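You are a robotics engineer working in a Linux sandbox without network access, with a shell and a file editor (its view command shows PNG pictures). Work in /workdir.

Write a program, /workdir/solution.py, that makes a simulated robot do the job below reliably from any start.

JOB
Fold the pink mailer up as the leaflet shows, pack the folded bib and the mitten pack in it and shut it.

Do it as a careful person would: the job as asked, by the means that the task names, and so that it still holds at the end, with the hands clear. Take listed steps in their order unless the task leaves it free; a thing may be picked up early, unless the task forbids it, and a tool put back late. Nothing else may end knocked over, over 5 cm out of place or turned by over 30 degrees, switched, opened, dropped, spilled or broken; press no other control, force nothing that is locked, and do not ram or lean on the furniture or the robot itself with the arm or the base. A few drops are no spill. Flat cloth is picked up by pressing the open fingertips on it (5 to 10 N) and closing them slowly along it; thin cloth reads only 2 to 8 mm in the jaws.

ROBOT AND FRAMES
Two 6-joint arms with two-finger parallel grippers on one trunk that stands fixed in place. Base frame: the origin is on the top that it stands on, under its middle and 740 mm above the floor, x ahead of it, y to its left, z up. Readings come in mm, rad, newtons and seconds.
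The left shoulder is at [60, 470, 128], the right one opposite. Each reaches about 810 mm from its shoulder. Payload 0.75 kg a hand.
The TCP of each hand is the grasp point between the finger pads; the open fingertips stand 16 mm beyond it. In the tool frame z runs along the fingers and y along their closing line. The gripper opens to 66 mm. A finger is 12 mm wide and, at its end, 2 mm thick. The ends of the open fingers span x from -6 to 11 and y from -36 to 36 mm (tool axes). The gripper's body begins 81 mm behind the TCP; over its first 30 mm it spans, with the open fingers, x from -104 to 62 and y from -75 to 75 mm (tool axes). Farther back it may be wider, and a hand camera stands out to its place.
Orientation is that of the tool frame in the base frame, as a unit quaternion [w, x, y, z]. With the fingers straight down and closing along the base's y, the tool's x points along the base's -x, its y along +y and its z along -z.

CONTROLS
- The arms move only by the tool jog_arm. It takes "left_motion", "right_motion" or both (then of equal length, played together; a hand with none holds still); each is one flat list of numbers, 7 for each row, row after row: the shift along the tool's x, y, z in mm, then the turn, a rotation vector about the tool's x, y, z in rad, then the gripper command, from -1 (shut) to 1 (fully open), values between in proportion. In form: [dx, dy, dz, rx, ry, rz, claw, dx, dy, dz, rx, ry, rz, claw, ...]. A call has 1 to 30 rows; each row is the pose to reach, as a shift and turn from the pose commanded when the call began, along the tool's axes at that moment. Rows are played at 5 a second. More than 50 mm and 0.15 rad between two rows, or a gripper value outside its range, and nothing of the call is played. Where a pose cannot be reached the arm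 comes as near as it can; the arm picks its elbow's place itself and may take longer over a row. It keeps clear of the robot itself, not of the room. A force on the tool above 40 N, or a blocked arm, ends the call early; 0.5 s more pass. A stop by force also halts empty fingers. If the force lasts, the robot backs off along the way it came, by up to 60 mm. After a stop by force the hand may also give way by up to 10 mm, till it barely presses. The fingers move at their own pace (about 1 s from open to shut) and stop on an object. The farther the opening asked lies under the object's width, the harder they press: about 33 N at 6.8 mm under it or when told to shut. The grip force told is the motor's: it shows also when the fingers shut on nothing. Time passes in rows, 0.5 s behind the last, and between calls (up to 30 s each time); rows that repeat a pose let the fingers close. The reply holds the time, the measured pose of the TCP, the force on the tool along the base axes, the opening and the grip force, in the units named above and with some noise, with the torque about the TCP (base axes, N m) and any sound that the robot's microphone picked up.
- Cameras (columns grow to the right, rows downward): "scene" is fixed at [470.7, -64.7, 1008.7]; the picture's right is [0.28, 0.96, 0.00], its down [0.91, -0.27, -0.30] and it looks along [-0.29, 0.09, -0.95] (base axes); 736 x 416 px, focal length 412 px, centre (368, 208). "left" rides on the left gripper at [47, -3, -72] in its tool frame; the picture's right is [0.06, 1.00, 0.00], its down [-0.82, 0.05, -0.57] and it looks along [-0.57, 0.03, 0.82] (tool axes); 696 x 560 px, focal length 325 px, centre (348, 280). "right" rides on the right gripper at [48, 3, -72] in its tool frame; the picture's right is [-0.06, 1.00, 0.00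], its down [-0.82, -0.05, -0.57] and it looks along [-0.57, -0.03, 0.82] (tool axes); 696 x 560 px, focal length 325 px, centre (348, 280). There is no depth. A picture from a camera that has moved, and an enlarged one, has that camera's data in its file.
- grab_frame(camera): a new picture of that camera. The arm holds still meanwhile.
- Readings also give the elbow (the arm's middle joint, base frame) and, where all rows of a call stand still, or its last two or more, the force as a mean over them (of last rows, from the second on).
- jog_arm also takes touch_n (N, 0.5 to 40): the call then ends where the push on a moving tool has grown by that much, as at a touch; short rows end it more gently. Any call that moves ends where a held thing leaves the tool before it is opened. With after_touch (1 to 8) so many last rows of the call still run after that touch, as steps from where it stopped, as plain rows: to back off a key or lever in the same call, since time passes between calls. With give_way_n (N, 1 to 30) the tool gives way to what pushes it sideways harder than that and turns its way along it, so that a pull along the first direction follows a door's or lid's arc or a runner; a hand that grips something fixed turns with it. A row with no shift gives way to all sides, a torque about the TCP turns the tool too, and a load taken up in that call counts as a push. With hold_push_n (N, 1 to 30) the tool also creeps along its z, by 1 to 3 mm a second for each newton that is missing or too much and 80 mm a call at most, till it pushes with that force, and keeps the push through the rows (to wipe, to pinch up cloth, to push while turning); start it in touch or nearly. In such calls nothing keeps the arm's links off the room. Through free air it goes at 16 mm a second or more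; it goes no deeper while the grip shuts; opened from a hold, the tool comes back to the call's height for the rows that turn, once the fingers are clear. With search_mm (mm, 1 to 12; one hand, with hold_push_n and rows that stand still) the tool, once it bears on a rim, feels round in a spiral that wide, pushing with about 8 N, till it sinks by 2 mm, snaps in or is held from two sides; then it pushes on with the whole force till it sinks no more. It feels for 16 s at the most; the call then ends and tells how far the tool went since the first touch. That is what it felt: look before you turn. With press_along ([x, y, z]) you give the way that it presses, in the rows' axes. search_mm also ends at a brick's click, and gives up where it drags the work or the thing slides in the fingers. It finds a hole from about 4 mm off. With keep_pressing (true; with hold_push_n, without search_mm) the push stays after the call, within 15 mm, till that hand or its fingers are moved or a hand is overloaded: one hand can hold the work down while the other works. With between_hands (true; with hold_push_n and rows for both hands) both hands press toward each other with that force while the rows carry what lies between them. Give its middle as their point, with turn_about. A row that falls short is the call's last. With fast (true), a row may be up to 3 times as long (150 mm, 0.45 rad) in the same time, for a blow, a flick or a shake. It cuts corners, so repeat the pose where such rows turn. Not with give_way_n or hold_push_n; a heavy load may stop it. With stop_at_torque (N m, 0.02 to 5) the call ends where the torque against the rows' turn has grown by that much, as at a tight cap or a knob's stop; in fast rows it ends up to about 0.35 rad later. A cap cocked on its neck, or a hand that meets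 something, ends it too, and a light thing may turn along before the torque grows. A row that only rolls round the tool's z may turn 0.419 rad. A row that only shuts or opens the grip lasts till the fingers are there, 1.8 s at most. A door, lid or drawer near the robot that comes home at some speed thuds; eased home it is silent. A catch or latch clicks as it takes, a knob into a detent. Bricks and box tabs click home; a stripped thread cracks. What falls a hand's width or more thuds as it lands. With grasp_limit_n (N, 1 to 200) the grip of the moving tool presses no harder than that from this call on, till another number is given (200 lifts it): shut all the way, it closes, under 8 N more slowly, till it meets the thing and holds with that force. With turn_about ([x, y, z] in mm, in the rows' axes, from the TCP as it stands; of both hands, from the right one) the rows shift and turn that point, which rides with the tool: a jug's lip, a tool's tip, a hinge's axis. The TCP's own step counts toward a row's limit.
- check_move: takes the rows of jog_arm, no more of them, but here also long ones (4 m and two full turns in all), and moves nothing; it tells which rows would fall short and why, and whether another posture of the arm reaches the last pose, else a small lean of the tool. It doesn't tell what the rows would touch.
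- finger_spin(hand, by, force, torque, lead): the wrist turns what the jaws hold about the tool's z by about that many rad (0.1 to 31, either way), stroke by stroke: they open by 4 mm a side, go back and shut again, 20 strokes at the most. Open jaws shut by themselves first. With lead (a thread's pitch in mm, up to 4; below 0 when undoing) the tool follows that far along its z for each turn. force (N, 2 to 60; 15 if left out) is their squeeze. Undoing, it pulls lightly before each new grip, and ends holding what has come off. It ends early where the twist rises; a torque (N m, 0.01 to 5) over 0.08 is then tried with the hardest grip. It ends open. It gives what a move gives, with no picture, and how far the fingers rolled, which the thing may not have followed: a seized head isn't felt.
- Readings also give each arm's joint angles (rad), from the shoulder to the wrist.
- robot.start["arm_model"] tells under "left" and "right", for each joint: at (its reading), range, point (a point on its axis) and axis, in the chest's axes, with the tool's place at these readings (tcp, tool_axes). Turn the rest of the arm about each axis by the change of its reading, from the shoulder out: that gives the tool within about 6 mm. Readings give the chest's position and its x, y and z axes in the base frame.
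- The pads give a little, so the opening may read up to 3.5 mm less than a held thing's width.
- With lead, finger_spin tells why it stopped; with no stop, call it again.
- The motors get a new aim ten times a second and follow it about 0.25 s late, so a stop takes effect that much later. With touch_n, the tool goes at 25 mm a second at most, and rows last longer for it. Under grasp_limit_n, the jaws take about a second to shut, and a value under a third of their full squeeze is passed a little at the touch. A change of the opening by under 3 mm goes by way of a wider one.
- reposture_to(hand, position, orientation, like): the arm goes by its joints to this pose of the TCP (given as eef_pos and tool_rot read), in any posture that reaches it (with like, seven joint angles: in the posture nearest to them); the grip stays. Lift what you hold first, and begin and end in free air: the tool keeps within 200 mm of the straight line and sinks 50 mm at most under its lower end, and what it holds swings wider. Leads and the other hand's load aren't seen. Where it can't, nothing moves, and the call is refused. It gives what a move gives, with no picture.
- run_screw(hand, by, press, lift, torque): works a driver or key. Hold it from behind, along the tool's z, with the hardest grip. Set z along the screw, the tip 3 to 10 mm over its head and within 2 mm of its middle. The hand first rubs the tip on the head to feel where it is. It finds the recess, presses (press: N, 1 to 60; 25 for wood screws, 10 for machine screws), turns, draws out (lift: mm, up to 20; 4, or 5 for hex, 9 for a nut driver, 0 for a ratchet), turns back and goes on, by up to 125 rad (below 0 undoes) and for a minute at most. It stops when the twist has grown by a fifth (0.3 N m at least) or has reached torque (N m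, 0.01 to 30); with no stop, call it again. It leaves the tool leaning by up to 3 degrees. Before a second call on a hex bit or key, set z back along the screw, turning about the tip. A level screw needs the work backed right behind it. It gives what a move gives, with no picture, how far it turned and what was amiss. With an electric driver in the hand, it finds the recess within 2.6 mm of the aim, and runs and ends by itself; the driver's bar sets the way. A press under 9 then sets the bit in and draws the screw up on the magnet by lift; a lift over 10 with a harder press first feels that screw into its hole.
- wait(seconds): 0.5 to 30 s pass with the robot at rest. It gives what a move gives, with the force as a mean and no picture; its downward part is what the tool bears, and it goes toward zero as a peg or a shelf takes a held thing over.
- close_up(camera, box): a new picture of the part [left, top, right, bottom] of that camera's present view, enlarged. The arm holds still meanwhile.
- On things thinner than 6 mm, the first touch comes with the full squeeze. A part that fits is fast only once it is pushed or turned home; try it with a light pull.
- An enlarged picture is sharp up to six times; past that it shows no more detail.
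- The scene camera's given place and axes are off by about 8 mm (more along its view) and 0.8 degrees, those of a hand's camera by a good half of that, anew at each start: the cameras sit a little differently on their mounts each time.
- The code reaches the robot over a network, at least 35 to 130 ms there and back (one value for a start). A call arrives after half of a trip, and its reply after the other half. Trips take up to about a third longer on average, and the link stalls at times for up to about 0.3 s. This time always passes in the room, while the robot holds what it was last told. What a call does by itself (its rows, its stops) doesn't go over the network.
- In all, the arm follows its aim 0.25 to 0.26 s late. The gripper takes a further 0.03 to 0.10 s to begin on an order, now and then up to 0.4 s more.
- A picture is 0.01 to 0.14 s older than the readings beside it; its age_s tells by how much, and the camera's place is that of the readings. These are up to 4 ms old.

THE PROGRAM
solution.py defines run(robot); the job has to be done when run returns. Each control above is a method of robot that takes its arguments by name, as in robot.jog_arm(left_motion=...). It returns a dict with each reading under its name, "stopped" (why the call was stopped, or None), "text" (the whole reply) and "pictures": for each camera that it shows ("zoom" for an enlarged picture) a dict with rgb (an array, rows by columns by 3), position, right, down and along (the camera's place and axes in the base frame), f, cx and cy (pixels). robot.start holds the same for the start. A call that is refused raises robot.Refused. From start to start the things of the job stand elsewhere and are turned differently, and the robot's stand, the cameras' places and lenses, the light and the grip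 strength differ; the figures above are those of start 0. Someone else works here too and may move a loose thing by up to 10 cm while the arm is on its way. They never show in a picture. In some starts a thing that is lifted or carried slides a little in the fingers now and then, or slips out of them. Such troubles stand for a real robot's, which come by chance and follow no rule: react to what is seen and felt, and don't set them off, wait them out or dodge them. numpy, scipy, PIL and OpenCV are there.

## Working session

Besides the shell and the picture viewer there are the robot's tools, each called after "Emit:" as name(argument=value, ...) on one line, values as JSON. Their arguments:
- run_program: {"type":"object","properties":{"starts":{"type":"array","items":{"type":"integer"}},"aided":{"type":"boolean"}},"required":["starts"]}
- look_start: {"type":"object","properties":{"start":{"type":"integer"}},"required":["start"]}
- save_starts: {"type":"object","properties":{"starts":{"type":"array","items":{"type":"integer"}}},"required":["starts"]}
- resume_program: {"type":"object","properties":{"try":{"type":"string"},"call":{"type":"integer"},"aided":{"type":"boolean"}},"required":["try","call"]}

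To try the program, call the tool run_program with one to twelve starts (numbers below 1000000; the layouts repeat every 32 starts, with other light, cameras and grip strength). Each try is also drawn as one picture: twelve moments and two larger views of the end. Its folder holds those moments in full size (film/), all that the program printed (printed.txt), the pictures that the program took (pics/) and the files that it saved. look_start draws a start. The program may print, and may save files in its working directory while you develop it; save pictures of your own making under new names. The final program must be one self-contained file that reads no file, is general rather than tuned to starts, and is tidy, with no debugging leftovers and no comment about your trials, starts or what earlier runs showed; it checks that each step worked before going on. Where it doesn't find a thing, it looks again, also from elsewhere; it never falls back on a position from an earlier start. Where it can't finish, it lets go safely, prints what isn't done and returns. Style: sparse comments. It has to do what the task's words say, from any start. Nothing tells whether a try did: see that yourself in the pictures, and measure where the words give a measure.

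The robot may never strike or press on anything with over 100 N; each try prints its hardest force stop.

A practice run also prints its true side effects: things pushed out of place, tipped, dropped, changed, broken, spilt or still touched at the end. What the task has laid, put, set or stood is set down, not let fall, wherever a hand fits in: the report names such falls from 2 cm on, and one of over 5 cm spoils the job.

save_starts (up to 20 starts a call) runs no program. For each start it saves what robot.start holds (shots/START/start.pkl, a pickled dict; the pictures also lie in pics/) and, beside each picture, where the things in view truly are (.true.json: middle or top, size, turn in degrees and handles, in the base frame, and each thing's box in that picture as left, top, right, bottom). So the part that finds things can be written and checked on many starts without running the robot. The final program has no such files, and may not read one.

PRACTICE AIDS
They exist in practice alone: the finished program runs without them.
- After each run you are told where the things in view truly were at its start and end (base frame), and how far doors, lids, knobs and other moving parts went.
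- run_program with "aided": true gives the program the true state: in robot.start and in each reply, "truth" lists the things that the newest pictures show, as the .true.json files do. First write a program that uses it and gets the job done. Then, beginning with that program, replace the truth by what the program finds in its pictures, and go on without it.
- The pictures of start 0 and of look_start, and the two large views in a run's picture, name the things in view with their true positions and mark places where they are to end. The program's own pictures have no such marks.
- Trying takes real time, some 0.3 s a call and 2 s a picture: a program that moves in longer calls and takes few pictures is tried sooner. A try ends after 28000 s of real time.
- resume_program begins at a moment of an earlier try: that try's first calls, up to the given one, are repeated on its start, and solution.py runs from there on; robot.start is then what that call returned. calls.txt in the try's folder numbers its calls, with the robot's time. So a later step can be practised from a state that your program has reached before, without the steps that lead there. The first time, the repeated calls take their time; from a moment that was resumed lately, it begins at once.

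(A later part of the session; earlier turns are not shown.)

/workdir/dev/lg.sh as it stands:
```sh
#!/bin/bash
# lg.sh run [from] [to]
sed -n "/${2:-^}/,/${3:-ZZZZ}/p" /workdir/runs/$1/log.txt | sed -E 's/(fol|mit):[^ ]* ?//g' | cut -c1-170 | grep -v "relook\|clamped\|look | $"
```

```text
truly, parts that move: pink mailer left front ear turns from 90 (shut) to 0 (open) degrees: -0 at the start, -24.5 to 160.8 on the way, 89.5 at the end; pink mailer right front ear turns from 90 (shut) to 0 (open) degrees: -0 at the start, -29.2 to 159.2 on the way, 89.6 at the end; pink mailer left wall top turns from 90 (shut) to 0 (open) degrees: 0 at the start, 0 to 83.7 on the way, 83.5 at the end; pink mailer left outer wall turns from 90 (shut) to 0 (open) degrees: -0 at the start, -0 to 90.5 on the way, 89.6 at the end; pink mailer left inner wall turns from 90 (shut) to 0 (open) degrees: 0 at the start, -0.1 to 106.8 on the way, 95.8 at the end; pink mailer front wall turns from 90 (shut) to 0 (open) degrees: 0 at the start, 0 to 147.2 on the way, 89.1 at the end; pink mailer right outer wall turns from 90 (shut) to 0 (open) degrees: -0 at the start, -0 to 90.4 on the way, 89.6 at the end; pink mailer right inner wall turns from 90 (shut) to 0 (open) degrees: 0 at the start, 0 to 109.7 on the way, 94.9 at the end

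start 306: the program ran to its end; ended at 1066 s after 438 calls; force stops 0; side effects: none; picture: runs/073_start306/film.png
truly, at the start (base frame, mm): pink mailer middle [254.0, 45.0, 2.0], turned 73.0 degrees; folded bib middle [134.0, -291.0, 9.0], turned 36.0 degrees; pink mailer inside top [250.0, 47.0, 3.0], turned 73.0 degrees; mitten pack middle [251.0, 415.0, 9.0], turned 117.0 degrees; pink mailer left front ear middle [303.0, -83.0, 2.0], turned to -0.0 degrees (shut 90.0, open 0.0); pink mailer front wall middle [335.0, 21.0, 2.0], turned to 0.0 degrees (shut 90.0, open 0.0); pink mailer left outer wall middle [219.0, -69.0, 2.0], turned to -0.0 degrees (shut 90.0, open 0.0); pink mailer left wall top middle [209.0, -103.0, 2.0], turned to 0.0 degrees (shut 90.0, open 0.0); pink mailer left inner wall middle [199.0, -135.0, 2.0], turned to 0.0 degrees (shut 90.0, open 0.0); pink mailer right inner wall middle [309.0, 226.0, 2.0], turned to 0.0 degrees (shut 90.0, open 0.0); pink mailer right wall top middle [299.0, 194.0, 2.0], turned to 0.0 degrees (shut 90.0, open 0.0); pink mailer right front ear middle [366.0, 125.0, 2.0], turned to -0.0 degrees (shut 90.0, open 0.0); pink mailer left back ear middle [142.0, -34.0, 2.0], turned to 0.0 degrees (shut 90.0, open 0.0); pink mailer right outer wall middle [289.0, 160.0, 2.0], turned to -0.0 degrees (shut 90.0, open 0.0); pink mailer back wall middle [172.0, 71.0, 2.0], turned to -0.0 degrees (shut 90.0, open 0.0); pink mailer right back ear middle [205.0, 174.0, 2.0], turned to 0.0 degrees (shut 90.0, open 0.0)
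truly, at the end (base frame, mm): pink mailer middle [232.0, 27.0, 2.0], turned 97.0 degrees; folded bib middle [223.0, 23.0, 12.0], turned 96.0 degrees; pink mailer inside top [228.0, 27.0, 3.0], turned 97.0 degrees; mitten pack middle [223.0, 28.0, 29.0], turned 97.0 degrees; pink mailer right wall top middle [222.0, 112.0, 65.0], turned to 87.6 degrees (shut 90.0, open 0.0); pink mailer right front ear middle [252.0, 115.0, 32.0], turned to 89.5 degrees (shut 90.0, open 0.0); pink mailer right outer wall middle [221.0, 115.0, 33.0], turned to 89.6 degrees (shut 90.0, open 0.0); pink mailer right inner wall middle [222.0, 108.0, 34.0], turned to 91.7 degrees (shut 90.0, open 0.0); pink mailer right lid wing middle [222.0, 102.0, 39.0], turned to 94.0 degrees (shut 90.0, open 0.0); pink mailer left wall top middle [243.0, -58.0, 65.0], turned to 83.5 degrees (shut 90.0, open 0.0); pink mailer left outer wall middle [243.0, -61.0, 33.0], turned to 89.6 degrees (shut 90.0, open 0.0); pink mailer left front ear middle [273.0, -54.0, 32.0], turned to 89.5 degrees (shut 90.0, open 0.0); pink mailer left back ear middle [213.0, -61.0, 31.0], turned to 89.5 degrees (shut 90.0, open 0.0); pink mailer left inner wall middle [242.0, -54.0, 34.0], turned to 95.8 degrees (shut 90.0, open 0.0); pink mailer left lid wing middle [241.0, -49.0, 39.0], turned to 91.3 degrees (shut 90.0, open 0.0); pink mailer lid middle [232.0, 27.0, 62.0], turned to 91.3 degrees (shut 90.0, open 0.0)
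truly, parts that move: pink mailer left front ear turns from 90 (shut) to 0 (open) degrees: -0 at the start, -29.9 to 160.4 on the way, 89.5 at the end; pink mailer front wall turns from 90 (shut) to 0 (open) degrees: 0 at the start, 0 to 147.3 on the way, 89.1 at the end; pink mailer left outer wall turns from 90 (shut) to 0 (open) degrees: -0 at the start, -0 to 90.5 on the way, 89.6 at the end; pink mailer left wall top turns from 90 (shut) to 0 (open) degrees: 0 at the start, 0 to 83.7 on the way, 83.5 at the end; pink mailer left inner wall turns from 90 (shut) to 0 (open) degrees: 0 at the start, 0 to 110.1 on the way, 95.8 at the end; pink mailer right inner wall turns from 90 (shut) to 0 (open) degrees: 0 at the start, -0.1 to 109.9 on the way, 91.7 at the end; pink mailer right wall top turns from 90 (shut) to 0 (open) degrees: 0 at the start, 0 to 88.4 on the way, 87.6 at the end; pink mailer right front ear turns from 90 (shut) to 0 (open) degrees: -0 at the start, -24.8 to 160.6 on the way, 89.5 at the end

start 307: the program ran to its end; ended at 798 s after 550 calls; force stops 0; side effects: none; picture: runs/073_start307/film.png
truly, at the start (base frame, mm): pink mailer middle [188.0, 11.0, 2.0], turned 107.0 degrees; folded bib middle [144.0, -290.0, 9.0], turned 169.0 degrees; pink mailer inside top [185.0, 9.0, 3.0], turned 107.0 degrees; mitten pack middle [25.0, 254.0, 9.0], turned -87.0 degrees; pink mailer left front ear middle [300.0, -69.0, 2.0], turned to -0.0 degrees (shut 90.0, open 0.0); pink mailer left wall top middle [233.0, -138.0, 2.0], turned to 0.0 degrees (shut 90.0, open 0.0); pink mailer left inner wall middle [243.0, -171.0, 2.0], turned to 0.0 degrees (shut 90.0, open 0.0); pink mailer left outer wall middle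 [223.0, -104.0, 2.0], turned to -0.0 degrees (shut 90.0, open 0.0); pink mailer right front ear middle [238.0, 139.0, 2.0], turned to -0.0 degrees (shut 90.0, open 0.0); pink mailer front wall middle [270.0, 35.0, 2.0], turned to 0.0 degrees (shut 90.0, open 0.0); pink mailer left back ear middle [139.0, -118.0, 2.0], turned to 0.0 degrees (shut 90.0, open 0.0); pink mailer right outer wall middle [154.0, 126.0, 2.0], turned to -0.0 degrees (shut 90.0, open 0.0); pink mailer right wall top middle [144.0, 159.0, 2.0], turned to 0.0 degrees (shut 90.0, open 0.0); pink mailer right inner wall middle [134.0, 192.0, 2.0], turned to 0.0 degrees (shut 90.0, open 0.0); pink mailer back wall middle [106.0, -14.0, 2.0], turned to -0.0 degrees (shut 90.0, open 0.0); pink mailer right back ear middle [77.0, 91.0, 2.0], turned to 0.0 degrees (shut 90.0, open 0.0)
truly, at the end (base frame, mm): pink mailer middle [188.0, 11.0, 2.0], turned 107.0 degrees; folded bib middle [228.0, -452.0, 9.0], turned 180.0 degrees; pink mailer inside top [185.0, 9.0, 3.0], turned 107.0 degrees; mitten pack middle [76.0, 339.0, 9.0], turned -88.0 degrees; pink mailer left inner wall middle [243.0, -171.0, 2.0], turned to 0.0 degrees (shut 90.0, open 0.0); pink mailer right inner wall middle [134.0, 192.0, 2.0], turned to 0.0 degrees (shut 90.0, open 0.0); pink mailer right front ear middle [238.0, 139.0, 2.0], turned to -0.0 degrees (shut 90.0, open 0.0); pink mailer left wall top middle [233.0, -138.0, 2.0], turned to 0.0 degrees (shut 90.0, open 0.0); pink mailer right wall top middle [144.0, 159.0, 2.0], turned to 0.0 degrees (shut 90.0, open 0.0); pink mailer left outer wall middle [223.0, -104.0, 2.0], turned to -0.0 degrees (shut 90.0, open 0.0); pink mailer right outer wall middle [154.0,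 126.0, 2.0], turned to -0.0 degrees (shut 90.0, open 0.0); pink mailer left back ear middle [139.0, -118.0, 2.0], turned to 0.0 degrees (shut 90.0, open 0.0); pink mailer left front ear middle [300.0, -69.0, 2.0], turned to -0.0 degrees (shut 90.0, open 0.0); pink mailer left lid wing middle [55.0, -134.0, 2.0], turned to 0.0 degrees (shut 90.0, open 0.0); pink mailer front wall middle [270.0, 35.0, 2.0], turned to 0.0 degrees (shut 90.0, open 0.0); pink mailer right back ear middle [77.0, 91.0, 2.0], turned to 0.0 degrees (shut 90.0, open 0.0)
truly, parts that move: pink mailer left front ear turns from 90 (shut) to 0 (open) degrees: -0 at the start, -0 to -0 on the way, -0 at the end; pink mailer left wall top turns from 90 (shut) to 0 (open) degrees: 0 at the start, 0 to 0 on the way, 0 at the end; pink mailer left inner wall turns from 90 (shut) to 0 (open) degrees: 0 at the start, 0 to 0 on the way, 0 at the end; pink mailer left outer wall turns from 90 (shut) to 0 (open) degrees: -0 at the start, -0 to -0 on the way, -0 at the end; pink mailer right front ear turns from 90 (shut) to 0 (open) degrees: -0 at the start, -0 to -0 on the way, -0 at the end; pink mailer front wall turns from 90 (shut) to 0 (open) degrees: 0 at the start, 0 to 0 on the way, 0 at the end; pink mailer left back ear turns from 90 (shut) to 0 (open) degrees: 0 at the start, 0 to 0 on the way, 0 at the end; pink mailer right outer wall turns from 90 (shut) to 0 (open) degrees: -0 at the start, -0 to -0 on the way, -0 at the end

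start 311: the program ran to its end; ended at 1070 s after 436 calls; force stops 0; side effects: none; picture: runs/073_start311/film.png
truly, at the start (base frame, mm): pink mailer middle [183.0, -31.0, 2.0], turned 67.0 degrees; folded bib middle [276.0, -399.0, 9.0], turned -126.0 degrees; pink mailer inside top [179.0, -29.0, 3.0], turned 67.0 degrees; mitten pack middle [247.0, 270.0, 9.0], turned 30.0 degrees; pink mailer right front ear middle [303.0, 36.0, 2.0], turned to -0.0 degrees (shut 90.0, open 0.0); pink mailer right wall top middle [244.0, 111.0, 2.0], turned to 0.0 degrees (shut 90.0, open 0.0); pink mailer right inner wall middle [257.0, 143.0, 2.0], turned to 0.0 degrees (shut 90.0, open 0.0); pink mailer right outer wall middle [230.0, 79.0, 2.0], turned to -0.0 degrees (shut 90.0, open 0.0); pink mailer front wall middle [261.0, -65.0, 2.0], turned to 0.0 degrees (shut 90.0, open 0.0); pink mailer right back ear middle [148.0, 102.0, 2.0], turned to 0.0 degrees (shut 90.0, open 0.0); pink mailer left front ear middle [217.0, -164.0, 2.0], turned to -0.0 degrees (shut 90.0, open 0.0); pink mailer back wall middle [104.0, 3.0, 2.0], turned to -0.0 degrees (shut 90.0, open 0.0); pink mailer left wall top middle [122.0, -173.0, 2.0], turned to 0.0 degrees (shut 90.0, open 0.0); pink mailer left outer wall middle [135.0, -141.0, 2.0], turned to -0.0 degrees (shut 90.0, open 0.0); pink mailer left inner wall middle [108.0, -205.0, 2.0], turned to 0.0 degrees (shut 90.0, open 0.0); pink mailer right lid wing middle [66.0, 128.0, 2.0], turned to 0.0 degrees (shut 90.0, open 0.0)
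truly, at the end (base frame, mm): pink mailer middle [235.0, 26.0, 2.0], turned 97.0 degrees; folded bib middle [226.0, 22.0, 12.0], turned -84.0 degrees; pink mailer inside top [231.0, 25.0, 3.0], turned 97.0 degrees; mitten pack middle [226.0, 25.0, 29.0], turned -83.0 degrees; pink mailer right wall top middle [225.0, 110.0, 65.0], turned to 86.2 degrees (shut 90.0, open 0.0); pink mailer right front ear middle [255.0, 114.0, 32.0], turned to 89.5 degrees (shut 90.0, open 0.0); pink mailer right outer wall middle [224.0, 114.0, 33.0], turned to 89.6 degrees (shut 90.0, open 0.0); pink mailer right inner wall middle [225.0, 107.0, 34.0], turned to 93.1 degrees (shut 90.0, open 0.0); pink mailer right lid wing middle [225.0, 101.0, 39.0], turned to 92.7 degrees (shut 90.0, open 0.0); pink mailer left wall top middle [245.0, -59.0, 65.0], turned to 83.0 degrees (shut 90.0, open 0.0); pink mailer left outer wall middle [245.0, -62.0, 33.0], turned to 89.6 degrees (shut 90.0, open 0.0); pink mailer left inner wall middle [244.0, -55.0, 34.0], turned to 96.3 degrees (shut 90.0, open 0.0); pink mailer left back ear middle [215.0, -62.0, 31.0], turned to 89.5 degrees (shut 90.0, open 0.0); pink mailer left lid wing middle [242.0, -49.0, 39.0], turned to 94.2 degrees (shut 90.0, open 0.0); pink mailer lid middle [234.0, 26.0, 62.0], turned to 91.3 degrees (shut 90.0, open 0.0); pink mailer front wall middle [289.0, 32.0, 33.0], turned to 89.1 degrees (shut 90.0, open 0.0)
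truly, parts that move: pink mailer right front ear turns from 90 (shut) to 0 (open) degrees: -0 at the start, -24.8 to 159.1 on the way, 89.5 at the end; pink mailer right wall top turns from 90 (shut) to 0 (open) degrees: 0 at the start, -0.1 to 86.5 on the way, 86.2 at the end; pink mailer right inner wall turns from 90 (shut) to 0 (open) degrees: 0 at the start, -0.2 to 106 on the way, 93.1 at the end; pink mailer right outer wall turns from 90 (shut) to 0 (open) degrees: -0 at the start, -0.1 to 90.4 on the way, 89.6 at the end; pink mailer front wall turns from 90 (shut) to 0 (open) degrees: 0 at the start, 0 to 147.3 on the way, 89.1 at the end; pink mailer right back ear turns from 90 (shut) to 0 (open) degrees: 0 at the start, -32.4 to 161.1 on the way, 89.5 at the end; pink mailer left front ear turns from 90 (shut) to 0 (open) degrees: -0 at the start, -30.7 to 156.6 on the way, 89.5 at the end; pink mailer back wall turns from 90 (shut) to 0 (open) degrees: -0 at the start, -2.1 to 149.2 on the way, 91.2 at the end

start 313: the program ran to its end; ended at 1017 s after 433 calls; force stops 0; side effects: none; picture: runs/073_start313/film.png
truly, at the start (base frame, mm): pink mailer middle [213.0, 44.0, 2.0], turned 59.0 degrees; folded bib middle [118.0, -285.0, 9.0], turned -178.0 degrees; pink mailer inside top [209.0, 47.0, 3.0], turned 59.0 degrees; mitten pack middle [285.0, 393.0, 9.0], turned 161.0 degrees; pink mailer front wall middle [286.0, 1.0, 2.0], turned to 0.0 degrees (shut 90.0, open 0.0); pink mailer left front ear middle [230.0, -92.0, 2.0], turned to -0.0 degrees (shut 90.0, open 0.0); pink mailer right inner wall middle [309.0, 207.0, 2.0], turned to 0.0 degrees (shut 90.0, open 0.0); pink mailer right front ear middle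 [340.0, 95.0, 2.0], turned to -0.0 degrees (shut 90.0, open 0.0); pink mailer right wall top middle [291.0, 178.0, 2.0], turned to 0.0 degrees (shut 90.0, open 0.0); pink mailer left outer wall middle [152.0, -59.0, 2.0], turned to -0.0 degrees (shut 90.0, open 0.0); pink mailer right outer wall middle [274.0, 148.0, 2.0], turned to -0.0 degrees (shut 90.0, open 0.0); pink mailer left wall top middle [134.0, -89.0, 2.0], turned to 0.0 degrees (shut 90.0, open 0.0); pink mailer right back ear middle [195.0, 181.0, 2.0], turned to 0.0 degrees (shut 90.0, open 0.0); pink mailer left inner wall middle [116.0, -118.0, 2.0], turned to 0.0 degrees (shut 90.0, open 0.0); pink mailer back wall middle [139.0, 88.0, 2.0], turned to -0.0 degrees (shut 90.0, open 0.0); pink mailer right lid wing middle [117.0, 217.0, 2.0], turned to 0.0 degrees (shut 90.0, open 0.0)
truly, at the end (base frame, mm): pink mailer middle [232.0, 19.0, 2.0], turned 96.0 degrees; folded bib middle [223.0, 15.0, 12.0], turned -84.0 degrees; pink mailer inside top [228.0, 19.0, 3.0], turned 96.0 degrees; mitten pack middle [221.0, 20.0, 29.0], turned 97.0 degrees; pink mailer right wall top middle [223.0, 104.0, 65.0], turned to 85.8 degrees (shut 90.0, open 0.0); pink mailer right front ear middle [253.0, 107.0, 32.0], turned to 89.5 degrees (shut 90.0, open 0.0); pink mailer right outer wall middle [222.0, 107.0, 33.0], turned to 89.6 degrees (shut 90.0, open 0.0); pink mailer right inner wall middle [223.0, 100.0, 34.0], turned to 93.5 degrees (shut 90.0, open 0.0); pink mailer right lid wing middle [222.0, 94.0, 39.0], turned to 92.6 degrees (shut 90.0, open 0.0); pink mailer left wall top middle [241.0, -66.0, 65.0], turned to 83.7 degrees (shut 90.0, open 0.0); pink mailer left outer wall middle [241.0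, -69.0, 33.0], turned to 89.6 degrees (shut 90.0, open 0.0); pink mailer left front ear middle [271.0, -62.0, 32.0], turned to 89.5 degrees (shut 90.0, open 0.0); pink mailer left inner wall middle [241.0, -62.0, 34.0], turned to 95.6 degrees (shut 90.0, open 0.0); pink mailer left back ear middle [212.0, -69.0, 31.0], turned to 89.5 degrees (shut 90.0, open 0.0); pink mailer left lid wing middle [239.0, -56.0, 39.0], turned to 94.1 degrees (shut 90.0, open 0.0); pink mailer lid middle [232.0, 19.0, 62.0], turned to 91.3 degrees (shut 90.0, open 0.0)
truly, parts that move: pink mailer front wall turns from 90 (shut) to 0 (open) degrees: 0 at the start, -0.1 to 146 on the way, 89.1 at the end; pink mailer left front ear turns from 90 (shut) to 0 (open) degrees: -0 at the start, -27.8 to 161.7 on the way, 89.5 at the end; pink mailer right inner wall turns from 90 (shut) to 0 (open) degrees: 0 at the start, -0.1 to 109.3 on the way, 93.5 at the end; pink mailer right front ear turns from 90 (shut) to 0 (open) degrees: -0 at the start, -21.2 to 160.2 on the way, 89.5 at the end; pink mailer right wall top turns from 90 (shut) to 0 (open) degrees: 0 at the start, 0 to 86.1 on the way, 85.8 at the end; pink mailer left outer wall turns from 90 (shut) to 0 (open) degrees: -0 at the start, -0 to 90.5 on the way, 89.6 at the end; pink mailer right outer wall turns from 90 (shut) to 0 (open) degrees: -0 at the start, -0 to 90.4 on the way, 89.6 at the end; pink mailer left wall top turns from 90 (shut) to 0 (open) degrees: 0 at the start, 0 to 83.9 on the way, 83.7 at the end

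start 314: the program ran to its end; ended at 1056 s after 432 calls; force stops 0; side effects: none; picture: runs/073_start314/film.png
truly, at the start (base frame, mm): pink mailer middle [204.0, 52.0, 2.0], turned 72.0 degrees; folded bib middle [150.0, -323.0, 9.0], turned -60.0 degrees; pink mailer inside top [200.0, 53.0, 3.0], turned 72.0 degrees; mitten pack middle [298.0, 346.0, 9.0], turned -174.0 degrees; pink mailer left front ear middle [250.0, -77.0, 2.0], turned to -0.0 degrees (shut 90.0, open 0.0); pink mailer front wall middle [285.0, 26.0, 2.0], turned to 0.0 degrees (shut 90.0, open 0.0); pink mailer left outer wall middle [167.0, -62.0, 2.0], turned to -0.0 degrees (shut 90.0, open 0.0); pink mailer left wall top middle [156.0, -95.0, 2.0], turned to 0.0 degrees (shut 90.0, open 0.0); pink mailer left inner wall middle [145.0, -128.0, 2.0], turned to 0.0 degrees (shut 90.0, open 0.0); pink mailer right front ear middle [317.0, 130.0, 2.0], turned to -0.0 degrees (shut 90.0, open 0.0); pink mailer right wall top middle [252.0, 199.0, 2.0], turned to 0.0 degrees (shut 90.0, open 0.0); pink mailer right outer wall middle [241.0, 166.0, 2.0], turned to -0.0 degrees (shut 90.0, open 0.0); pink mailer right inner wall middle [262.0, 232.0, 2.0], turned to 0.0 degrees (shut 90.0, open 0.0); pink mailer right back ear middle [157.0, 182.0, 2.0], turned to 0.0 degrees (shut 90.0, open 0.0); pink mailer left back ear middle [90.0, -25.0, 2.0], turned to 0.0 degrees (shut 90.0, open 0.0); pink mailer back wall middle [122.0, 79.0, 2.0], turned to -0.0 degrees (shut 90.0, open 0.0)
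truly, at the end (base frame, mm): pink mailer middle [233.0, 21.0, 2.0], turned 97.0 degrees; folded bib middle [224.0, 15.0, 12.0], turned -84.0 degrees; pink mailer inside top [229.0, 20.0, 3.0], turned 97.0 degrees; mitten pack middle [223.0, 21.0, 29.0], turned 97.0 degrees; pink mailer right wall top middle [223.0, 105.0, 65.0], turned to 84.2 degrees (shut 90.0, open 0.0); pink mailer right front ear middle [254.0, 109.0, 32.0], turned to 89.5 degrees (shut 90.0, open 0.0); pink mailer right outer wall middle [223.0, 109.0, 33.0], turned to 89.6 degrees (shut 90.0, open 0.0); pink mailer right inner wall middle [224.0, 102.0, 34.0], turned to 95.1 degrees (shut 90.0, open 0.0); pink mailer right lid wing middle [224.0, 95.0, 39.0], turned to 94.1 degrees (shut 90.0, open 0.0); pink mailer left wall top middle [243.0, -64.0, 65.0], turned to 83.4 degrees (shut 90.0, open 0.0); pink mailer left outer wall middle [244.0, -67.0, 33.0], turned to 89.6 degrees (shut 90.0, open 0.0); pink mailer left front ear middle [274.0, -60.0, 32.0], turned to 89.5 degrees (shut 90.0, open 0.0); pink mailer left inner wall middle [243.0, -60.0, 34.0], turned to 95.9 degrees (shut 90.0, open 0.0); pink mailer left back ear middle [214.0, -67.0, 31.0], turned to 89.5 degrees (shut 90.0, open 0.0); pink mailer left lid wing middle [241.0, -54.0, 39.0], turned to 94.1 degrees (shut 90.0, open 0.0); pink mailer lid middle [233.0, 21.0, 62.0], turned to 91.3 degrees (shut 90.0, open 0.0)
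truly, parts that move: pink mailer left front ear turns from 90 (shut) to 0 (open) degrees: -0 at the start, -30.5 to 159.5 on the way, 89.5 at the end; pink mailer front wall turns from 90 (shut) to 0 (open) degrees: 0 at the start, 0 to 147.4 on the way, 89.1 at the end; pink mailer left outer wall turns from 90 (shut) to 0 (open) degrees: -0 at the start, -0 to 90.5 on the way, 89.6 at the end; pink mailer left wall top turns from 90 (shut) to 0 (open) degrees: 0 at the start, 0 to 83.6 on the way, 83.4 at the end; pink mailer left inner wall turns from 90 (shut) to 0 (open) degrees: 0 at the start, 0 to 109.6 on the way, 95.9 at the end; pink mailer right front ear turns from 90 (shut) to 0 (open) degrees: -0 at the start, -24.9 to 159.1 on the way, 89.5 at the end; pink mailer right wall top turns from 90 (shut) to 0 (open) degrees: 0 at the start, 0 to 84.6 on the way, 84.2 at the end; pink mailer right outer wall turns from 90 (shut) to 0 (open) degrees: -0 at the start, -0 to 90.4 on the way, 89.6 at the end

start 316: the program ran to its end; ended at 1049 s after 451 calls; force stops 0; side effects: none; picture: runs/073_start316/film.png
truly, at the start (base frame, mm): pink mailer middle [176.0, -36.0, 2.0], turned 98.0 degrees; folded bib middle [200.0, -341.0, 9.0], turned 82.0 degrees; pink mailer inside top [172.0, -37.0, 3.0], turned 98.0 degrees; mitten pack middle [125.0, 315.0, 9.0], turned 84.0 degrees; pink mailer right front ear middle [243.0, 84.0, 2.0], turned to -0.0 degrees (shut 90.0, open 0.0); pink mailer front wall middle [260.0, -24.0, 2.0], turned to 0.0 degrees (shut 90.0, open 0.0); pink mailer left front ear middle [275.0, -132.0, 2.0], turned to -0.0 degrees (shut 90.0, open 0.0); pink mailer right outer wall middle [158.0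, 83.0, 2.0], turned to -0.0 degrees (shut 90.0, open 0.0); pink mailer right wall top middle [153.0, 117.0, 2.0], turned to 0.0 degrees (shut 90.0, open 0.0); pink mailer right inner wall middle [148.0, 151.0, 2.0], turned to 0.0 degrees (shut 90.0, open 0.0); pink mailer left wall top middle [198.0, -189.0, 2.0], turned to 0.0 degrees (shut 90.0, open 0.0); pink mailer left inner wall middle [203.0, -223.0, 2.0], turned to 0.0 degrees (shut 90.0, open 0.0); pink mailer left outer wall middle [193.0, -155.0, 2.0], turned to -0.0 degrees (shut 90.0, open 0.0); pink mailer left back ear middle [108.0, -156.0, 2.0], turned to 0.0 degrees (shut 90.0, open 0.0); pink mailer right back ear middle [77.0, 59.0, 2.0], turned to 0.0 degrees (shut 90.0, open 0.0); pink mailer back wall middle [91.0, -49.0, 2.0], turned to -0.0 degrees (shut 90.0, open 0.0)
truly, at the end (base frame, mm): pink mailer middle [235.0, 22.0, 2.0], turned 96.0 degrees; folded bib middle [225.0, 20.0, 12.0], turned 95.0 degrees; pink mailer inside top [231.0, 21.0, 3.0], turned 96.0 degrees; mitten pack middle [224.0, 24.0, 29.0], turned 96.0 degrees; pink mailer right wall top middle [226.0, 107.0, 65.0], turned to 83.0 degrees (shut 90.0, open 0.0); pink mailer right front ear middle [256.0, 110.0, 32.0], turned to 89.5 degrees (shut 90.0, open 0.0); pink mailer right outer wall middle [226.0, 110.0, 33.0], turned to 89.6 degrees (shut 90.0, open 0.0); pink mailer right inner wall middle [226.0, 103.0, 34.0], turned to 96.3 degrees (shut 90.0, open 0.0); pink mailer right lid wing middle [226.0, 97.0, 39.0], turned to 93.1 degrees (shut 90.0, open 0.0); pink mailer left wall top middle [243.0, -63.0, 65.0], turned to 83.4 degrees (shut 90.0, open 0.0); pink mailer left outer wall middle [244.0, -66.0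, 33.0], turned to 89.6 degrees (shut 90.0, open 0.0); pink mailer left front ear middle [274.0, -60.0, 32.0], turned to 89.5 degrees (shut 90.0, open 0.0); pink mailer left inner wall middle [243.0, -59.0, 34.0], turned to 95.9 degrees (shut 90.0, open 0.0); pink mailer left back ear middle [214.0, -66.0, 31.0], turned to 89.5 degrees (shut 90.0, open 0.0); pink mailer left lid wing middle [241.0, -53.0, 39.0], turned to 94.6 degrees (shut 90.0, open 0.0); pink mailer lid middle [234.0, 22.0, 62.0], turned to 91.3 degrees (shut 90.0, open 0.0)
truly, parts that move: pink mailer right front ear turns from 90 (shut) to 0 (open) degrees: -0 at the start, -20.8 to 159.7 on the way, 89.5 at the end; pink mailer front wall turns from 90 (shut) to 0 (open) degrees: 0 at the start, 0 to 145.8 on the way, 89.1 at the end; pink mailer left front ear turns from 90 (shut) to 0 (open) degrees: -0 at the start, -27.2 to 158.8 on the way, 89.5 at the end; pink mailer right outer wall turns from 90 (shut) to 0 (open) degrees: -0 at the start, -0 to 90.5 on the way, 89.6 at the end; pink mailer right wall top turns from 90 (shut) to 0 (open) degrees: 0 at the start, 0 to 83.2 on the way, 83 at the end; pink mailer right inner wall turns from 90 (shut) to 0 (open) degrees: 0 at the start, -0.1 to 106.6 on the way, 96.3 at the end; pink mailer left wall top turns from 90 (shut) to 0 (open) degrees: 0 at the start, 0 to 83.6 on the way, 83.4 at the end; pink mailer left inner wall turns from 90 (shut) to 0 (open) degrees: 0 at the start, 0 to 109.1 on the way, 95.9 at the end

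start 317: the program ran to its end; ended at 1022 s after 431 calls; force stops 0; side effects: none; picture: runs/073_start317/film.png
truly, at the start (base frame, mm): pink mailer middle [184.0, -55.0, 2.0], turned 105.0 degrees; folded bib middle [132.0, -317.0, 9.0], turned 119.0 degrees; pink mailer inside top [180.0, -56.0, 3.0], turned 105.0 degrees; mitten pack middle [219.0, 293.0, 9.0], turned 156.0 degrees; pink mailer right front ear middle [237.0, 71.0, 2.0], turned to -0.0 degrees (shut 90.0, open 0.0); pink mailer front wall middle [266.0, -34.0, 2.0], turned to 0.0 degrees (shut 90.0, open 0.0); pink mailer left inner wall middle [231.0, -238.0, 2.0], turned to 0.0 degrees (shut 90.0, open 0.0); pink mailer left front ear middle [292.0, -139.0, 2.0], turned to -0.0 degrees (shut 90.0, open 0.0); pink mailer left wall top middle [223.0, -205.0, 2.0], turned to 0.0 degrees (shut 90.0, open 0.0); pink mailer right outer wall middle [153.0, 61.0, 2.0], turned to -0.0 degrees (shut 90.0, open 0.0); pink mailer right wall top middle [144.0, 95.0, 2.0], turned to 0.0 degrees (shut 90.0, open 0.0); pink mailer left outer wall middle [214.0, -171.0, 2.0], turned to -0.0 degrees (shut 90.0, open 0.0); pink mailer right inner wall middle [136.0, 128.0, 2.0], turned to 0.0 degrees (shut 90.0, open 0.0); pink mailer left back ear middle [130.0, -182.0, 2.0], turned to 0.0 degrees (shut 90.0, open 0.0); pink mailer right back ear middle [75.0, 29.0, 2.0], turned to 0.0 degrees (shut 90.0, open 0.0); pink mailer back wall middle [101.0, -77.0, 2.0], turned to -0.0 degrees (shut 90.0, open 0.0)
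truly, at the end (base frame, mm): pink mailer middle [232.0, 20.0, 2.0], turned 97.0 degrees; folded bib middle [223.0, 16.0, 12.0], turned 95.0 degrees; pink mailer inside top [228.0, 19.0, 3.0], turned 97.0 degrees; mitten pack middle [222.0, 20.0, 29.0], turned 96.0 degrees; pink mailer right wall top middle [222.0, 104.0, 65.0], turned to 84.7 degrees (shut 90.0, open 0.0); pink mailer right front ear middle [252.0, 108.0, 32.0], turned to 89.5 degrees (shut 90.0, open 0.0); pink mailer right outer wall middle [222.0, 107.0, 33.0], turned to 89.6 degrees (shut 90.0, open 0.0); pink mailer right inner wall middle [222.0, 100.0, 34.0], turned to 94.6 degrees (shut 90.0, open 0.0); pink mailer right lid wing middle [222.0, 94.0, 39.0], turned to 94.3 degrees (shut 90.0, open 0.0); pink mailer left wall top middle [242.0, -65.0, 65.0], turned to 83.5 degrees (shut 90.0, open 0.0); pink mailer left outer wall middle [242.0, -68.0, 33.0], turned to 89.6 degrees (shut 90.0, open 0.0); pink mailer left front ear middle [272.0, -61.0, 32.0], turned to 89.5 degrees (shut 90.0, open 0.0); pink mailer left inner wall middle [242.0, -61.0, 34.0], turned to 95.8 degrees (shut 90.0, open 0.0); pink mailer left back ear middle [213.0, -68.0, 31.0], turned to 89.5 degrees (shut 90.0, open 0.0); pink mailer left lid wing middle [240.0, -56.0, 39.0], turned to 91.8 degrees (shut 90.0, open 0.0); pink mailer lid middle [232.0, 20.0, 62.0], turned to 91.3 degrees (shut 90.0, open 0.0)
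truly, parts that move: pink mailer right front ear turns from 90 (shut) to 0 (open) degrees: -0 at the start, -29.1 to 158.8 on the way, 89.5 at the end; pink mailer front wall turns from 90 (shut) to 0 (open) degrees: 0 at the start, 0 to 146.9 on the way, 89.1 at the end; pink mailer left inner wall turns from 90 (shut) to 0 (open) degrees: 0 at the start, -0.1 to 108.4 on the way, 95.8 at the end; pink mailer left front ear turns from 90 (shut) to 0 (open) degrees: -0 at the start, -23.6 to 159.6 on the way, 89.5 at the end; pink mailer left wall top turns from 90 (shut) to 0 (open) degrees: 0 at the start, 0 to 83.7 on the way, 83.5 at the end; pink mailer right outer wall turns from 90 (shut) to 0 (open) degrees: -0 at the start, -0 to 90.4 on the way, 89.6 at the end; pink mailer right wall top turns from 90 (shut) to 0 (open) degrees: 0 at the start, 0 to 84.9 on the way, 84.7 at the end; pink mailer left outer wall turns from 90 (shut) to 0 (open) degrees: -0 at the start, -0 to 90.4 on the way, 89.6 at the end

start 318: the program ran to its end; ended at 1036 s after 438 calls; force stops 0; side effects: none; picture: runs/073_start318/film.png
truly, at the start (base frame, mm): pink mailer middle [172.0, 21.0, 2.0], turned 57.0 degrees; folded bib middle [154.0, -293.0, 9.0], turned 139.0 degrees; pink mailer inside top [168.0, 23.0, 3.0], turned 57.0 degrees; mitten pack middle [184.0, 326.0, 9.0], turned -132.0 degrees; pink mailer front wall middle [243.0, -25.0, 2.0], turned to 0.0 degrees (shut 90.0, open 0.0); pink mailer right inner wall middle [273.0, 180.0, 2.0], turned to 0.0 degrees (shut 90.0, open 0.0); pink mailer left front ear middle [184.0, -116.0, 2.0], turned to -0.0 degrees (shut 90.0, open 0.0); pink mailer right wall top middle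 [255.0, 151.0, 2.0], turned to 0.0 degrees (shut 90.0, open 0.0); pink mailer right front ear middle [301.0, 67.0, 2.0], turned to -0.0 degrees (shut 90.0, open 0.0); pink mailer right outer wall middle [236.0, 122.0, 2.0], turned to -0.0 degrees (shut 90.0, open 0.0); pink mailer left outer wall middle [107.0, -80.0, 2.0], turned to -0.0 degrees (shut 90.0, open 0.0); pink mailer right back ear middle [159.0, 158.0, 2.0], turned to 0.0 degrees (shut 90.0, open 0.0); pink mailer left wall top middle [88.0, -110.0, 2.0], turned to 0.0 degrees (shut 90.0, open 0.0); pink mailer left inner wall middle [70.0, -139.0, 2.0], turned to 0.0 degrees (shut 90.0, open 0.0); pink mailer back wall middle [99.0, 67.0, 2.0], turned to -0.0 degrees (shut 90.0, open 0.0); pink mailer left back ear middle [42.0, -26.0, 2.0], turned to 0.0 degrees (shut 90.0, open 0.0)
truly, at the end (base frame, mm): pink mailer middle [237.0, 20.0, 2.0], turned 96.0 degrees; folded bib middle [227.0, 17.0, 12.0], turned 95.0 degrees; pink mailer inside top [233.0, 20.0, 3.0], turned 96.0 degrees; mitten pack middle [227.0, 19.0, 29.0], turned -84.0 degrees; pink mailer right wall top middle [227.0, 105.0, 65.0], turned to 85.7 degrees (shut 90.0, open 0.0); pink mailer right front ear middle [258.0, 108.0, 32.0], turned to 89.5 degrees (shut 90.0, open 0.0); pink mailer right outer wall middle [227.0, 108.0, 33.0], turned to 89.6 degrees (shut 90.0, open 0.0); pink mailer right inner wall middle [228.0, 101.0, 34.0], turned to 93.6 degrees (shut 90.0, open 0.0); pink mailer right lid wing middle [227.0, 95.0, 39.0], turned to 93.1 degrees (shut 90.0, open 0.0); pink mailer left wall top middle [246.0, -65.0, 65.0], turned to 83.5 degrees (shut 90.0, open 0.0); pink mailer left outer wall middle [246.0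, -68.0, 33.0], turned to 89.6 degrees (shut 90.0, open 0.0); pink mailer left front ear middle [276.0, -61.0, 32.0], turned to 89.5 degrees (shut 90.0, open 0.0); pink mailer left inner wall middle [246.0, -61.0, 34.0], turned to 95.8 degrees (shut 90.0, open 0.0); pink mailer left back ear middle [217.0, -68.0, 31.0], turned to 89.5 degrees (shut 90.0, open 0.0); pink mailer left lid wing middle [244.0, -55.0, 39.0], turned to 93.3 degrees (shut 90.0, open 0.0); pink mailer lid middle [236.0, 20.0, 62.0], turned to 91.3 degrees (shut 90.0, open 0.0)
truly, parts that move: pink mailer front wall turns from 90 (shut) to 0 (open) degrees: 0 at the start, -0.1 to 147.3 on the way, 89.1 at the end; pink mailer right inner wall turns from 90 (shut) to 0 (open) degrees: 0 at the start, -0.1 to 109.6 on the way, 93.6 at the end; pink mailer left front ear turns from 90 (shut) to 0 (open) degrees: -0 at the start, -30.1 to 160 on the way, 89.5 at the end; pink mailer right wall top turns from 90 (shut) to 0 (open) degrees: 0 at the start, 0 to 86.7 on the way, 85.7 at the end; pink mailer right front ear turns from 90 (shut) to 0 (open) degrees: -0 at the start, -24.7 to 160.2 on the way, 89.5 at the end; pink mailer right outer wall turns from 90 (shut) to 0 (open) degrees: -0 at the start, -0 to 90.4 on the way, 89.6 at the end; pink mailer left outer wall turns from 90 (shut) to 0 (open) degrees: -0 at the start, -0 to 90.5 on the way, 89.6 at the end; pink mailer right back ear turns from 90 (shut) to 0 (open) degrees: 0 at the start, -33.4 to 161.7 on the way, 89.5 at the end

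start 319: the program ran to its end; ended at 1032 s after 435 calls; force stops 0; side effects: none; picture: runs/073_start319/film.png
truly, at the start (base frame, mm): pink mailer middle [169.0, 53.0, 2.0], turned 58.0 degrees; folded bib middle [47.0, -254.0, 9.0], turned 64.0 degrees; pink mailer inside top [166.0, 55.0, 3.0], turned 58.0 degrees; mitten pack middle [195.0, 367.0, 9.0], turned -39.0 degrees; pink mailer front wall middle [241.0, 8.0, 2.0], turned to 0.0 degrees (shut 90.0, open 0.0); pink mailer right front ear middle [298.0, 100.0, 2.0], turned to -0.0 degrees (shut 90.0, open 0.0); pink mailer left front ear middle [182.0, -84.0, 2.0], turned to -0.0 degrees (shut 90.0, open 0.0); pink mailer right outer wall middle [233.0, 154.0, 2.0], turned to -0.0 degrees (shut 90.0, open 0.0); pink mailer right wall top middle [252.0, 184.0, 2.0], turned to 0.0 degrees (shut 90.0, open 0.0); pink mailer left outer wall middle [105.0, -48.0, 2.0], turned to -0.0 degrees (shut 90.0, open 0.0); pink mailer right inner wall middle [270.0, 213.0, 2.0], turned to 0.0 degrees (shut 90.0, open 0.0); pink mailer left wall top middle [86.0, -78.0, 2.0], turned to 0.0 degrees (shut 90.0, open 0.0); pink mailer back wall middle [97.0, 99.0, 2.0], turned to -0.0 degrees (shut 90.0, open 0.0); pink mailer right back ear middle [156.0, 190.0, 2.0], turned to 0.0 degrees (shut 90.0, open 0.0); pink mailer left inner wall middle [68.0, -107.0, 2.0], turned to 0.0 degrees (shut 90.0, open 0.0); pink mailer left back ear middle [40.0, 6.0, 2.0], turned to 0.0 degrees (shut 90.0, open 0.0)
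truly, at the end (base frame, mm): pink mailer middle [232.0, 20.0, 2.0], turned 96.0 degrees; folded bib middle [223.0, 18.0, 12.0], turned 95.0 degrees; pink mailer inside top [228.0, 19.0, 3.0], turned 96.0 degrees; mitten pack middle [222.0, 18.0, 29.0], turned -83.0 degrees; pink mailer right wall top middle [223.0, 105.0, 65.0], turned to 85.9 degrees (shut 90.0, open 0.0); pink mailer right front ear middle [254.0, 108.0, 32.0], turned to 89.5 degrees (shut 90.0, open 0.0); pink mailer right outer wall middle [223.0, 108.0, 33.0], turned to 89.6 degrees (shut 90.0, open 0.0); pink mailer right inner wall middle [224.0, 101.0, 34.0], turned to 93.4 degrees (shut 90.0, open 0.0); pink mailer right lid wing middle [223.0, 95.0, 39.0], turned to 93.3 degrees (shut 90.0, open 0.0); pink mailer left wall top middle [241.0, -65.0, 65.0], turned to 83.3 degrees (shut 90.0, open 0.0); pink mailer left outer wall middle [242.0, -68.0, 33.0], turned to 89.6 degrees (shut 90.0, open 0.0); pink mailer left inner wall middle [241.0, -61.0, 34.0], turned to 96.0 degrees (shut 90.0, open 0.0); pink mailer left back ear middle [212.0, -68.0, 31.0], turned to 89.5 degrees (shut 90.0, open 0.0); pink mailer left lid wing middle [239.0, -56.0, 39.0], turned to 91.9 degrees (shut 90.0, open 0.0); pink mailer lid middle [232.0, 20.0, 62.0], turned to 91.3 degrees (shut 90.0, open 0.0); pink mailer front wall middle [287.0, 26.0, 33.0], turned to 89.1 degrees (shut 90.0, open 0.0)
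truly, parts that move: pink mailer front wall turns from 90 (shut) to 0 (open) degrees: 0 at the start, -0.2 to 147.2 on the way, 89.1 at the end; pink mailer right front ear turns from 90 (shut) to 0 (open) degrees: -0 at the start, -24.6 to 159 on the way, 89.5 at the end; pink mailer left front ear turns from 90 (shut) to 0 (open) degrees: -0 at the start, -30.8 to 160.9 on the way, 89.5 at the end; pink mailer right outer wall turns from 90 (shut) to 0 (open) degrees: -0 at the start, -0.2 to 90.4 on the way, 89.6 at the end; pink mailer right wall top turns from 90 (shut) to 0 (open) degrees: 0 at the start, 0 to 86.5 on the way, 85.9 at the end; pink mailer left outer wall turns from 90 (shut) to 0 (open) degrees: -0 at the start, -0 to 90.3 on the way, 89.6 at the end; pink mailer right inner wall turns from 90 (shut) to 0 (open) degrees: 0 at the start, 0 to 106 on the way, 93.4 at the end; pink mailer left wall top turns from 90 (shut) to 0 (open) degrees: 0 at the start, 0 to 83.7 on the way, 83.3 at the end
```

```bash
cd /workdir; dev/lg.sh 073_start307 | head -90; dev/lg.sh 073_start307 | tail -8; for r in runs/073_*; do echo -n "$r: "; grep steered $r/log.txt | grep -o "tuck_flap=[0-9]*" | cut -d= -f2 | tr '\n' ' '; echo; done
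```

```text
== find the mailer (1) call 0 t=0
#40 calibrated 8.0,8.0,3.1 | B188,11,2 17°
#41 scene 9.6,0.1,0.0 | 
#44 look x1 190,10,16 ag0.99  | 
== move the packs aside (1) call 44 t=90
#51 seen bib r -129,-276,87 e -2,-1,0 P 0,0,0 F4/4 146.7,-291.2,169.5 | 
#53 seen bib r -127,-277,36 e 0,0,1 P 0,0,0 F3/3 147.2,-290.8,170.0 | 
#55 gripped r -126,-277,6 e -1,-1,0 P 0,0,0 F3/6 w51 | 
#57 aside r -92,-455,11 e 0,0,0 P 0,0,0 F2/3 w51 | 
#63 seen mitten pack l -88,281,87 e 0,0,0 P 0,0,0 F2/4 26.1,253.5,92.2 | 
#65 seen mitten pack l -88,280,36 e -1,1,-1 P 0,0,0 F2/3 69.4,263.2,95.5 | 
#69 seen mitten pack l -44,277,87 e 1,2,-1 P 0,0,0 F5/3 80.0,282.8,93.0 | 
#73 seen mitten pack l -28,292,87 e 1,0,0 P 0,0,0 F4/3 81.0,282.9,92.5 | 
#75 seen mitten pack l -27,292,36 e 0,-1,0 P 0,0,0 F3/3 81.4,282.3,92.0 | 
#77 gripped l -27,292,6 e 1,1,0 P 0,0,0 F1/1 | 
#82 seen mitten pack l -27,292,87 e 1,0,1 P 0,0,0 F4/0 79.4,282.9,90.0 | 
#84 seen mitten pack l -29,293,36 e 0,0,1 P 0,0,0 F3/1 81.6,282.6,91.8 | 
#86 gripped l -27,292,6 e 0,2,0 P 0,0,0 F2/2 | 
#91 seen mitten pack l -27,292,87 e 1,1,0 P 0,0,0 F2/1 80.0,282.8,91.0 | 
#93 seen mitten pack l -28,292,36 e -1,0,1 P 0,0,0 F3/1 81.3,282.4,91.8 | 
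#95 gripped l -27,292,6 e 1,1,-1 P 0,0,0 F3/0 | 
#100 seen mitten pack l -27,292,87 e 1,1,0 P 0,0,0 F2/1 79.7,282.9,91.5 | 
#102 seen mitten pack l -29,293,36 e 0,1,0 P 0,0,0 F3/1 81.2,282.7,92.0 | 
#104 gripped l -27,292,6 e 0,2,-1 P 0,0,0 F2/1 | 
#109 seen mitten pack l -27,292,87 e 1,-2,1 P 0,0,0 F3/0 80.7,282.8,91.0 | 
#111 seen mitten pack l -28,292,36 e -1,0,0 P 0,0,0 F3/0 80.7,282.6,91.2 | 
#113 gripped l -28,292,6 e -1,1,-1 P 0,0,0 F2/1 | 
#118 seen mitten pack l -28,292,87 e 0,0,1 P 0,0,0 F4/1 80.8,282.8,92.5 | 
#120 seen mitten pack l -28,292,36 e -1,0,0 P 0,0,0 F3/1 81.5,282.4,92.0 | 
#122 gripped l -27,292,6 e 1,1,1 P 0,0,0 F2/1 | 
#127 seen mitten pack l -27,292,87 e 1,0,0 P 0,0,0 F3/0 79.5,282.9,90.0 | 
#129 seen mitten pack l -29,293,36 e -1,1,1 P 0,0,0 F4/1 81.6,282.3,92.2 | 
#131 gripped l -27,292,6 e 0,1,0 P 0,0,0 F3/1 | 
move the packs aside: the mitten pack could not be gripped
#135 look x1 190,10,16 ag0.99  | 
== move the packs aside (2) call 135 t=212
#138 seen mitten pack l -27,292,87 e 0,0,1 P 0,0,0 F4/1 79.0,282.9,90.0 | 
#140 seen mitten pack l -29,293,36 e -1,0,-1 P 0,0,0 F3/2 81.1,282.6,92.2 | 
#142 gripped l -27,292,6 e 0,0,0 P 0,0,0 F3/1 | 
#147 seen mitten pack l -27,292,87 e 1,-1,1 P 0,0,0 F4/0 78.7,283.0,90.0 | 
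#149 seen mitten pack l -30,293,36 e 0,1,0 P 0,0,0 F3/1 80.8,282.6,91.0 | 
#151 gripped l -28,292,6 e 1,1,-1 P 0,0,0 F4/0 | 
#156 seen mitten pack l -28,292,87 e 0,1,0 P 0,0,0 F3/1 79.5,282.9,91.0 | 
#158 seen mitten pack l -29,293,36 e -1,0,1 P 0,0,0 F3/1 81.4,282.5,91.5 | 
#160 gripped l -27,292,6 e -1,1,0 P 0,0,0 F3/1 | 
#165 seen mitten pack l -27,292,87 e 0,1,0 P 0,0,0 F3/0 79.2,282.9,90.0 | 
#167 seen mitten pack l -29,293,36 e -1,0,0 P 0,0,0 F3/1 81.2,282.4,91.5 | 
#169 gripped l -27,292,6 e 0,-1,-1 P 0,0,0 F3/0 | 
#174 seen mitten pack l -27,292,87 e 1,0,0 P 0,0,0 F3/1 80.2,282.6,91.0 | 
#176 seen mitten pack l -28,292,36 e 0,0,2 P 0,0,0 F3/1 80.9,282.6,91.0 | 
#178 gripped l -28,292,6 e 1,1,-1 P 0,0,0 F2/1 | 
#183 seen mitten pack l -28,292,87 e 0,1,1 P 0,0,0 F2/0 80.2,283.1,91.5 | 
#185 seen mitten pack l -28,293,36 e 0,0,-1 P 0,0,0 F2/1 80.8,282.5,91.8 | 
#187 gripped l -28,292,6 e 0,1,-1 P 0,0,0 F2/1 | 
#192 seen mitten pack l -28,292,87 e 0,0,-1 P 0,0,0 F2/1 79.9,282.8,91.0 | 
#194 seen mitten pack l -29,292,36 e 0,0,0 P 0,0,0 F2/1 81.1,282.4,91.5 | 
#196 gripped l -28,292,6 e 1,1,-1 P 0,0,0 F2/1 | 
#201 seen mitten pack l -28,292,87 e 1,1,-1 P 0,0,0 F3/1 80.2,282.6,92.0 | 
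#203 seen mitten pack l -28,292,36 e 0,0,-1 P 0,0,0 F4/1 81.3,282.6,92.0 | 
#205 gripped l -27,292,6 e 0,0,-1 P 0,0,0 F3/1 | 
#210 seen mitten pack l -27,292,87 e 0,0,1 P 0,0,0 F2/0 79.7,282.9,90.0 | 
#212 seen mitten pack l -29,293,36 e -2,0,0 P 0,0,0 F4/1 79.9,282.5,90.0 | 
#214 gripped l -29,292,6 e -2,3,-1 P 0,0,0 F1/1 | 
move the packs aside: the mitten pack could not be gripped
#218 look x1 190,10,16 ag0.99  | 
== move the packs aside (3) call 218 t=329
#221 seen mitten pack l -29,292,87 e -2,0,-1 P 0,0,0 F4/1 82.4,283.5,95.0 | 
#223 seen mitten pack l -26,292,36 e 0,1,0 P 0,0,0 F3/1 82.4,282.8,92.8 | 
#225 gripped l -26,292,6 e -1,2,-1 P 0,0,0 F1/1 | 
#230 seen mitten pack l -26,292,87 e 0,0,0 P 0,0,0 F3/1 81.9,283.0,94.0 | 
#232 seen mitten pack l -27,292,36 e -1,0,-1 P 0,0,0 F3/1 81.3,282.2,92.0 | 
#234 gripped l -27,292,6 e -1,1,0 P 0,0,0 F2/1 | 
#239 seen mitten pack l -27,292,87 e 0,0,0 P 0,0,0 F2/1 81.9,282.9,94.0 | 
#241 seen mitten pack l -27,292,36 e -1,1,-1 P 0,0,0 F3/1 81.6,282.7,92.0 | 
#243 gripped l -27,292,6 e -2,2,-1 P 0,0,0 F2/0 | 
#248 seen mitten pack l -27,292,87 e 0,1,0 P 0,0,0 F2/1 80.3,282.9,91.0 | 
#250 seen mitten pack l -28,292,36 e -1,0,0 P 0,0,0 F2/1 80.9,282.6,91.2 | 
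#252 gripped l -28,292,6 e -1,2,-2 P 0,0,0 F2/1 | 
#257 seen mitten pack l -28,292,87 e 0,0,0 P 0,0,0 F3/1 79.2,282.8,89.8 | 
#259 seen mitten pack l -29,293,36 e 0,0,-1 P 0,0,0 F2/1 81.5,282.6,92.0 | 
#261 gripped l -27,292,6 e 1,1,0 P 0,0,0 F2/1 | 
#266 seen mitten pack l -27,292,87 e 1,1,0 P 0,0,0 F2/1 79.5,283.2,90.0 | 
#268 seen mitten pack l -29,293,36 e 0,0,0 P 0,0,0 F3/1 81.0,282.5,91.5 | 
#270 gripped l -28,292,6 e 0,1,-1 P 0,0,0 F3/1 | 
#275 seen mitten pack l -28,292,87 e -1,0,1 P 0,0,0 F2/1 79.0,283.1,90.0 | 
#277 seen mitten pack l -29,293,36 e 0,0,1 P 0,0,0 F2/1 80.1,282.4,92.5 | 
#279 gripped l -28,292,6 e 1,1,0 P 0,0,0 F2/0 | 
#284 seen mitten pack l -28,292,87 e 0,0,-1 P 0,0,0 F3/2 80.6,282.8,92.0 | 
#286 seen mitten pack l -28,292,36 e 0,2,0 P 0,0,0 F3/0 81.9,282.4,92.5 | 
#288 gripped l -27,292,6 e 0,2,0 P 0,0,0 F1/1 | 
#537 gripped l -27,292,6 e 0,1,0 P 0,0,0 F2/0 | 
#542 seen mitten pack l -27,292,87 e 0,0,0 P 0,0,0 F3/0 81.4,282.7,93.5 | 
#544 seen mitten pack l -27,292,36 e 0,0,0 P 0,0,0 F3/1 81.9,282.3,92.0 | 
#546 gripped l -27,291,6 e 2,1,-1 P 0,0,0 F2/0 | 
move the packs aside: the mitten pack could not be gripped
#550 look x1 190,10,16 ag0.99  | 
== move the packs aside (7) call 550 t=798
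Not done: move the packs aside, raise the front wall, raise the back wall, fold in the ears, lock the left side, lock the right side, pack the bib, pack the mitten pack, 
runs/073_start303: 57 68 86 101 107 111 110 104 100 92 88 
runs/073_start304: 66 85 100 108 114 118 117 104 99 92 88 
runs/073_start305: 68 88 104 108 120 121 126 127 104 100 91 88 
runs/073_start306: 57 71 86 98 116 114 104 99 92 88 
runs/073_start307: 
runs/073_start311: 68 88 100 110 115 116 115 103 99 89 88 
runs/073_start313: 67 84 99 107 113 117 116 101 100 91 88 
runs/073_start314: 68 86 100 108 112 116 115 100 98 89 88 
runs/073_start316: 57 68 86 99 108 113 116 115 104 98 88 
runs/073_start317: 56 68 85 101 110 114 115 114 104 99 91 88 
runs/073_start318: 56 66 85 101 109 114 116 115 101 97 88 
runs/073_start319: 68 85 100 111 116 118 119 118 103 96 88 
```

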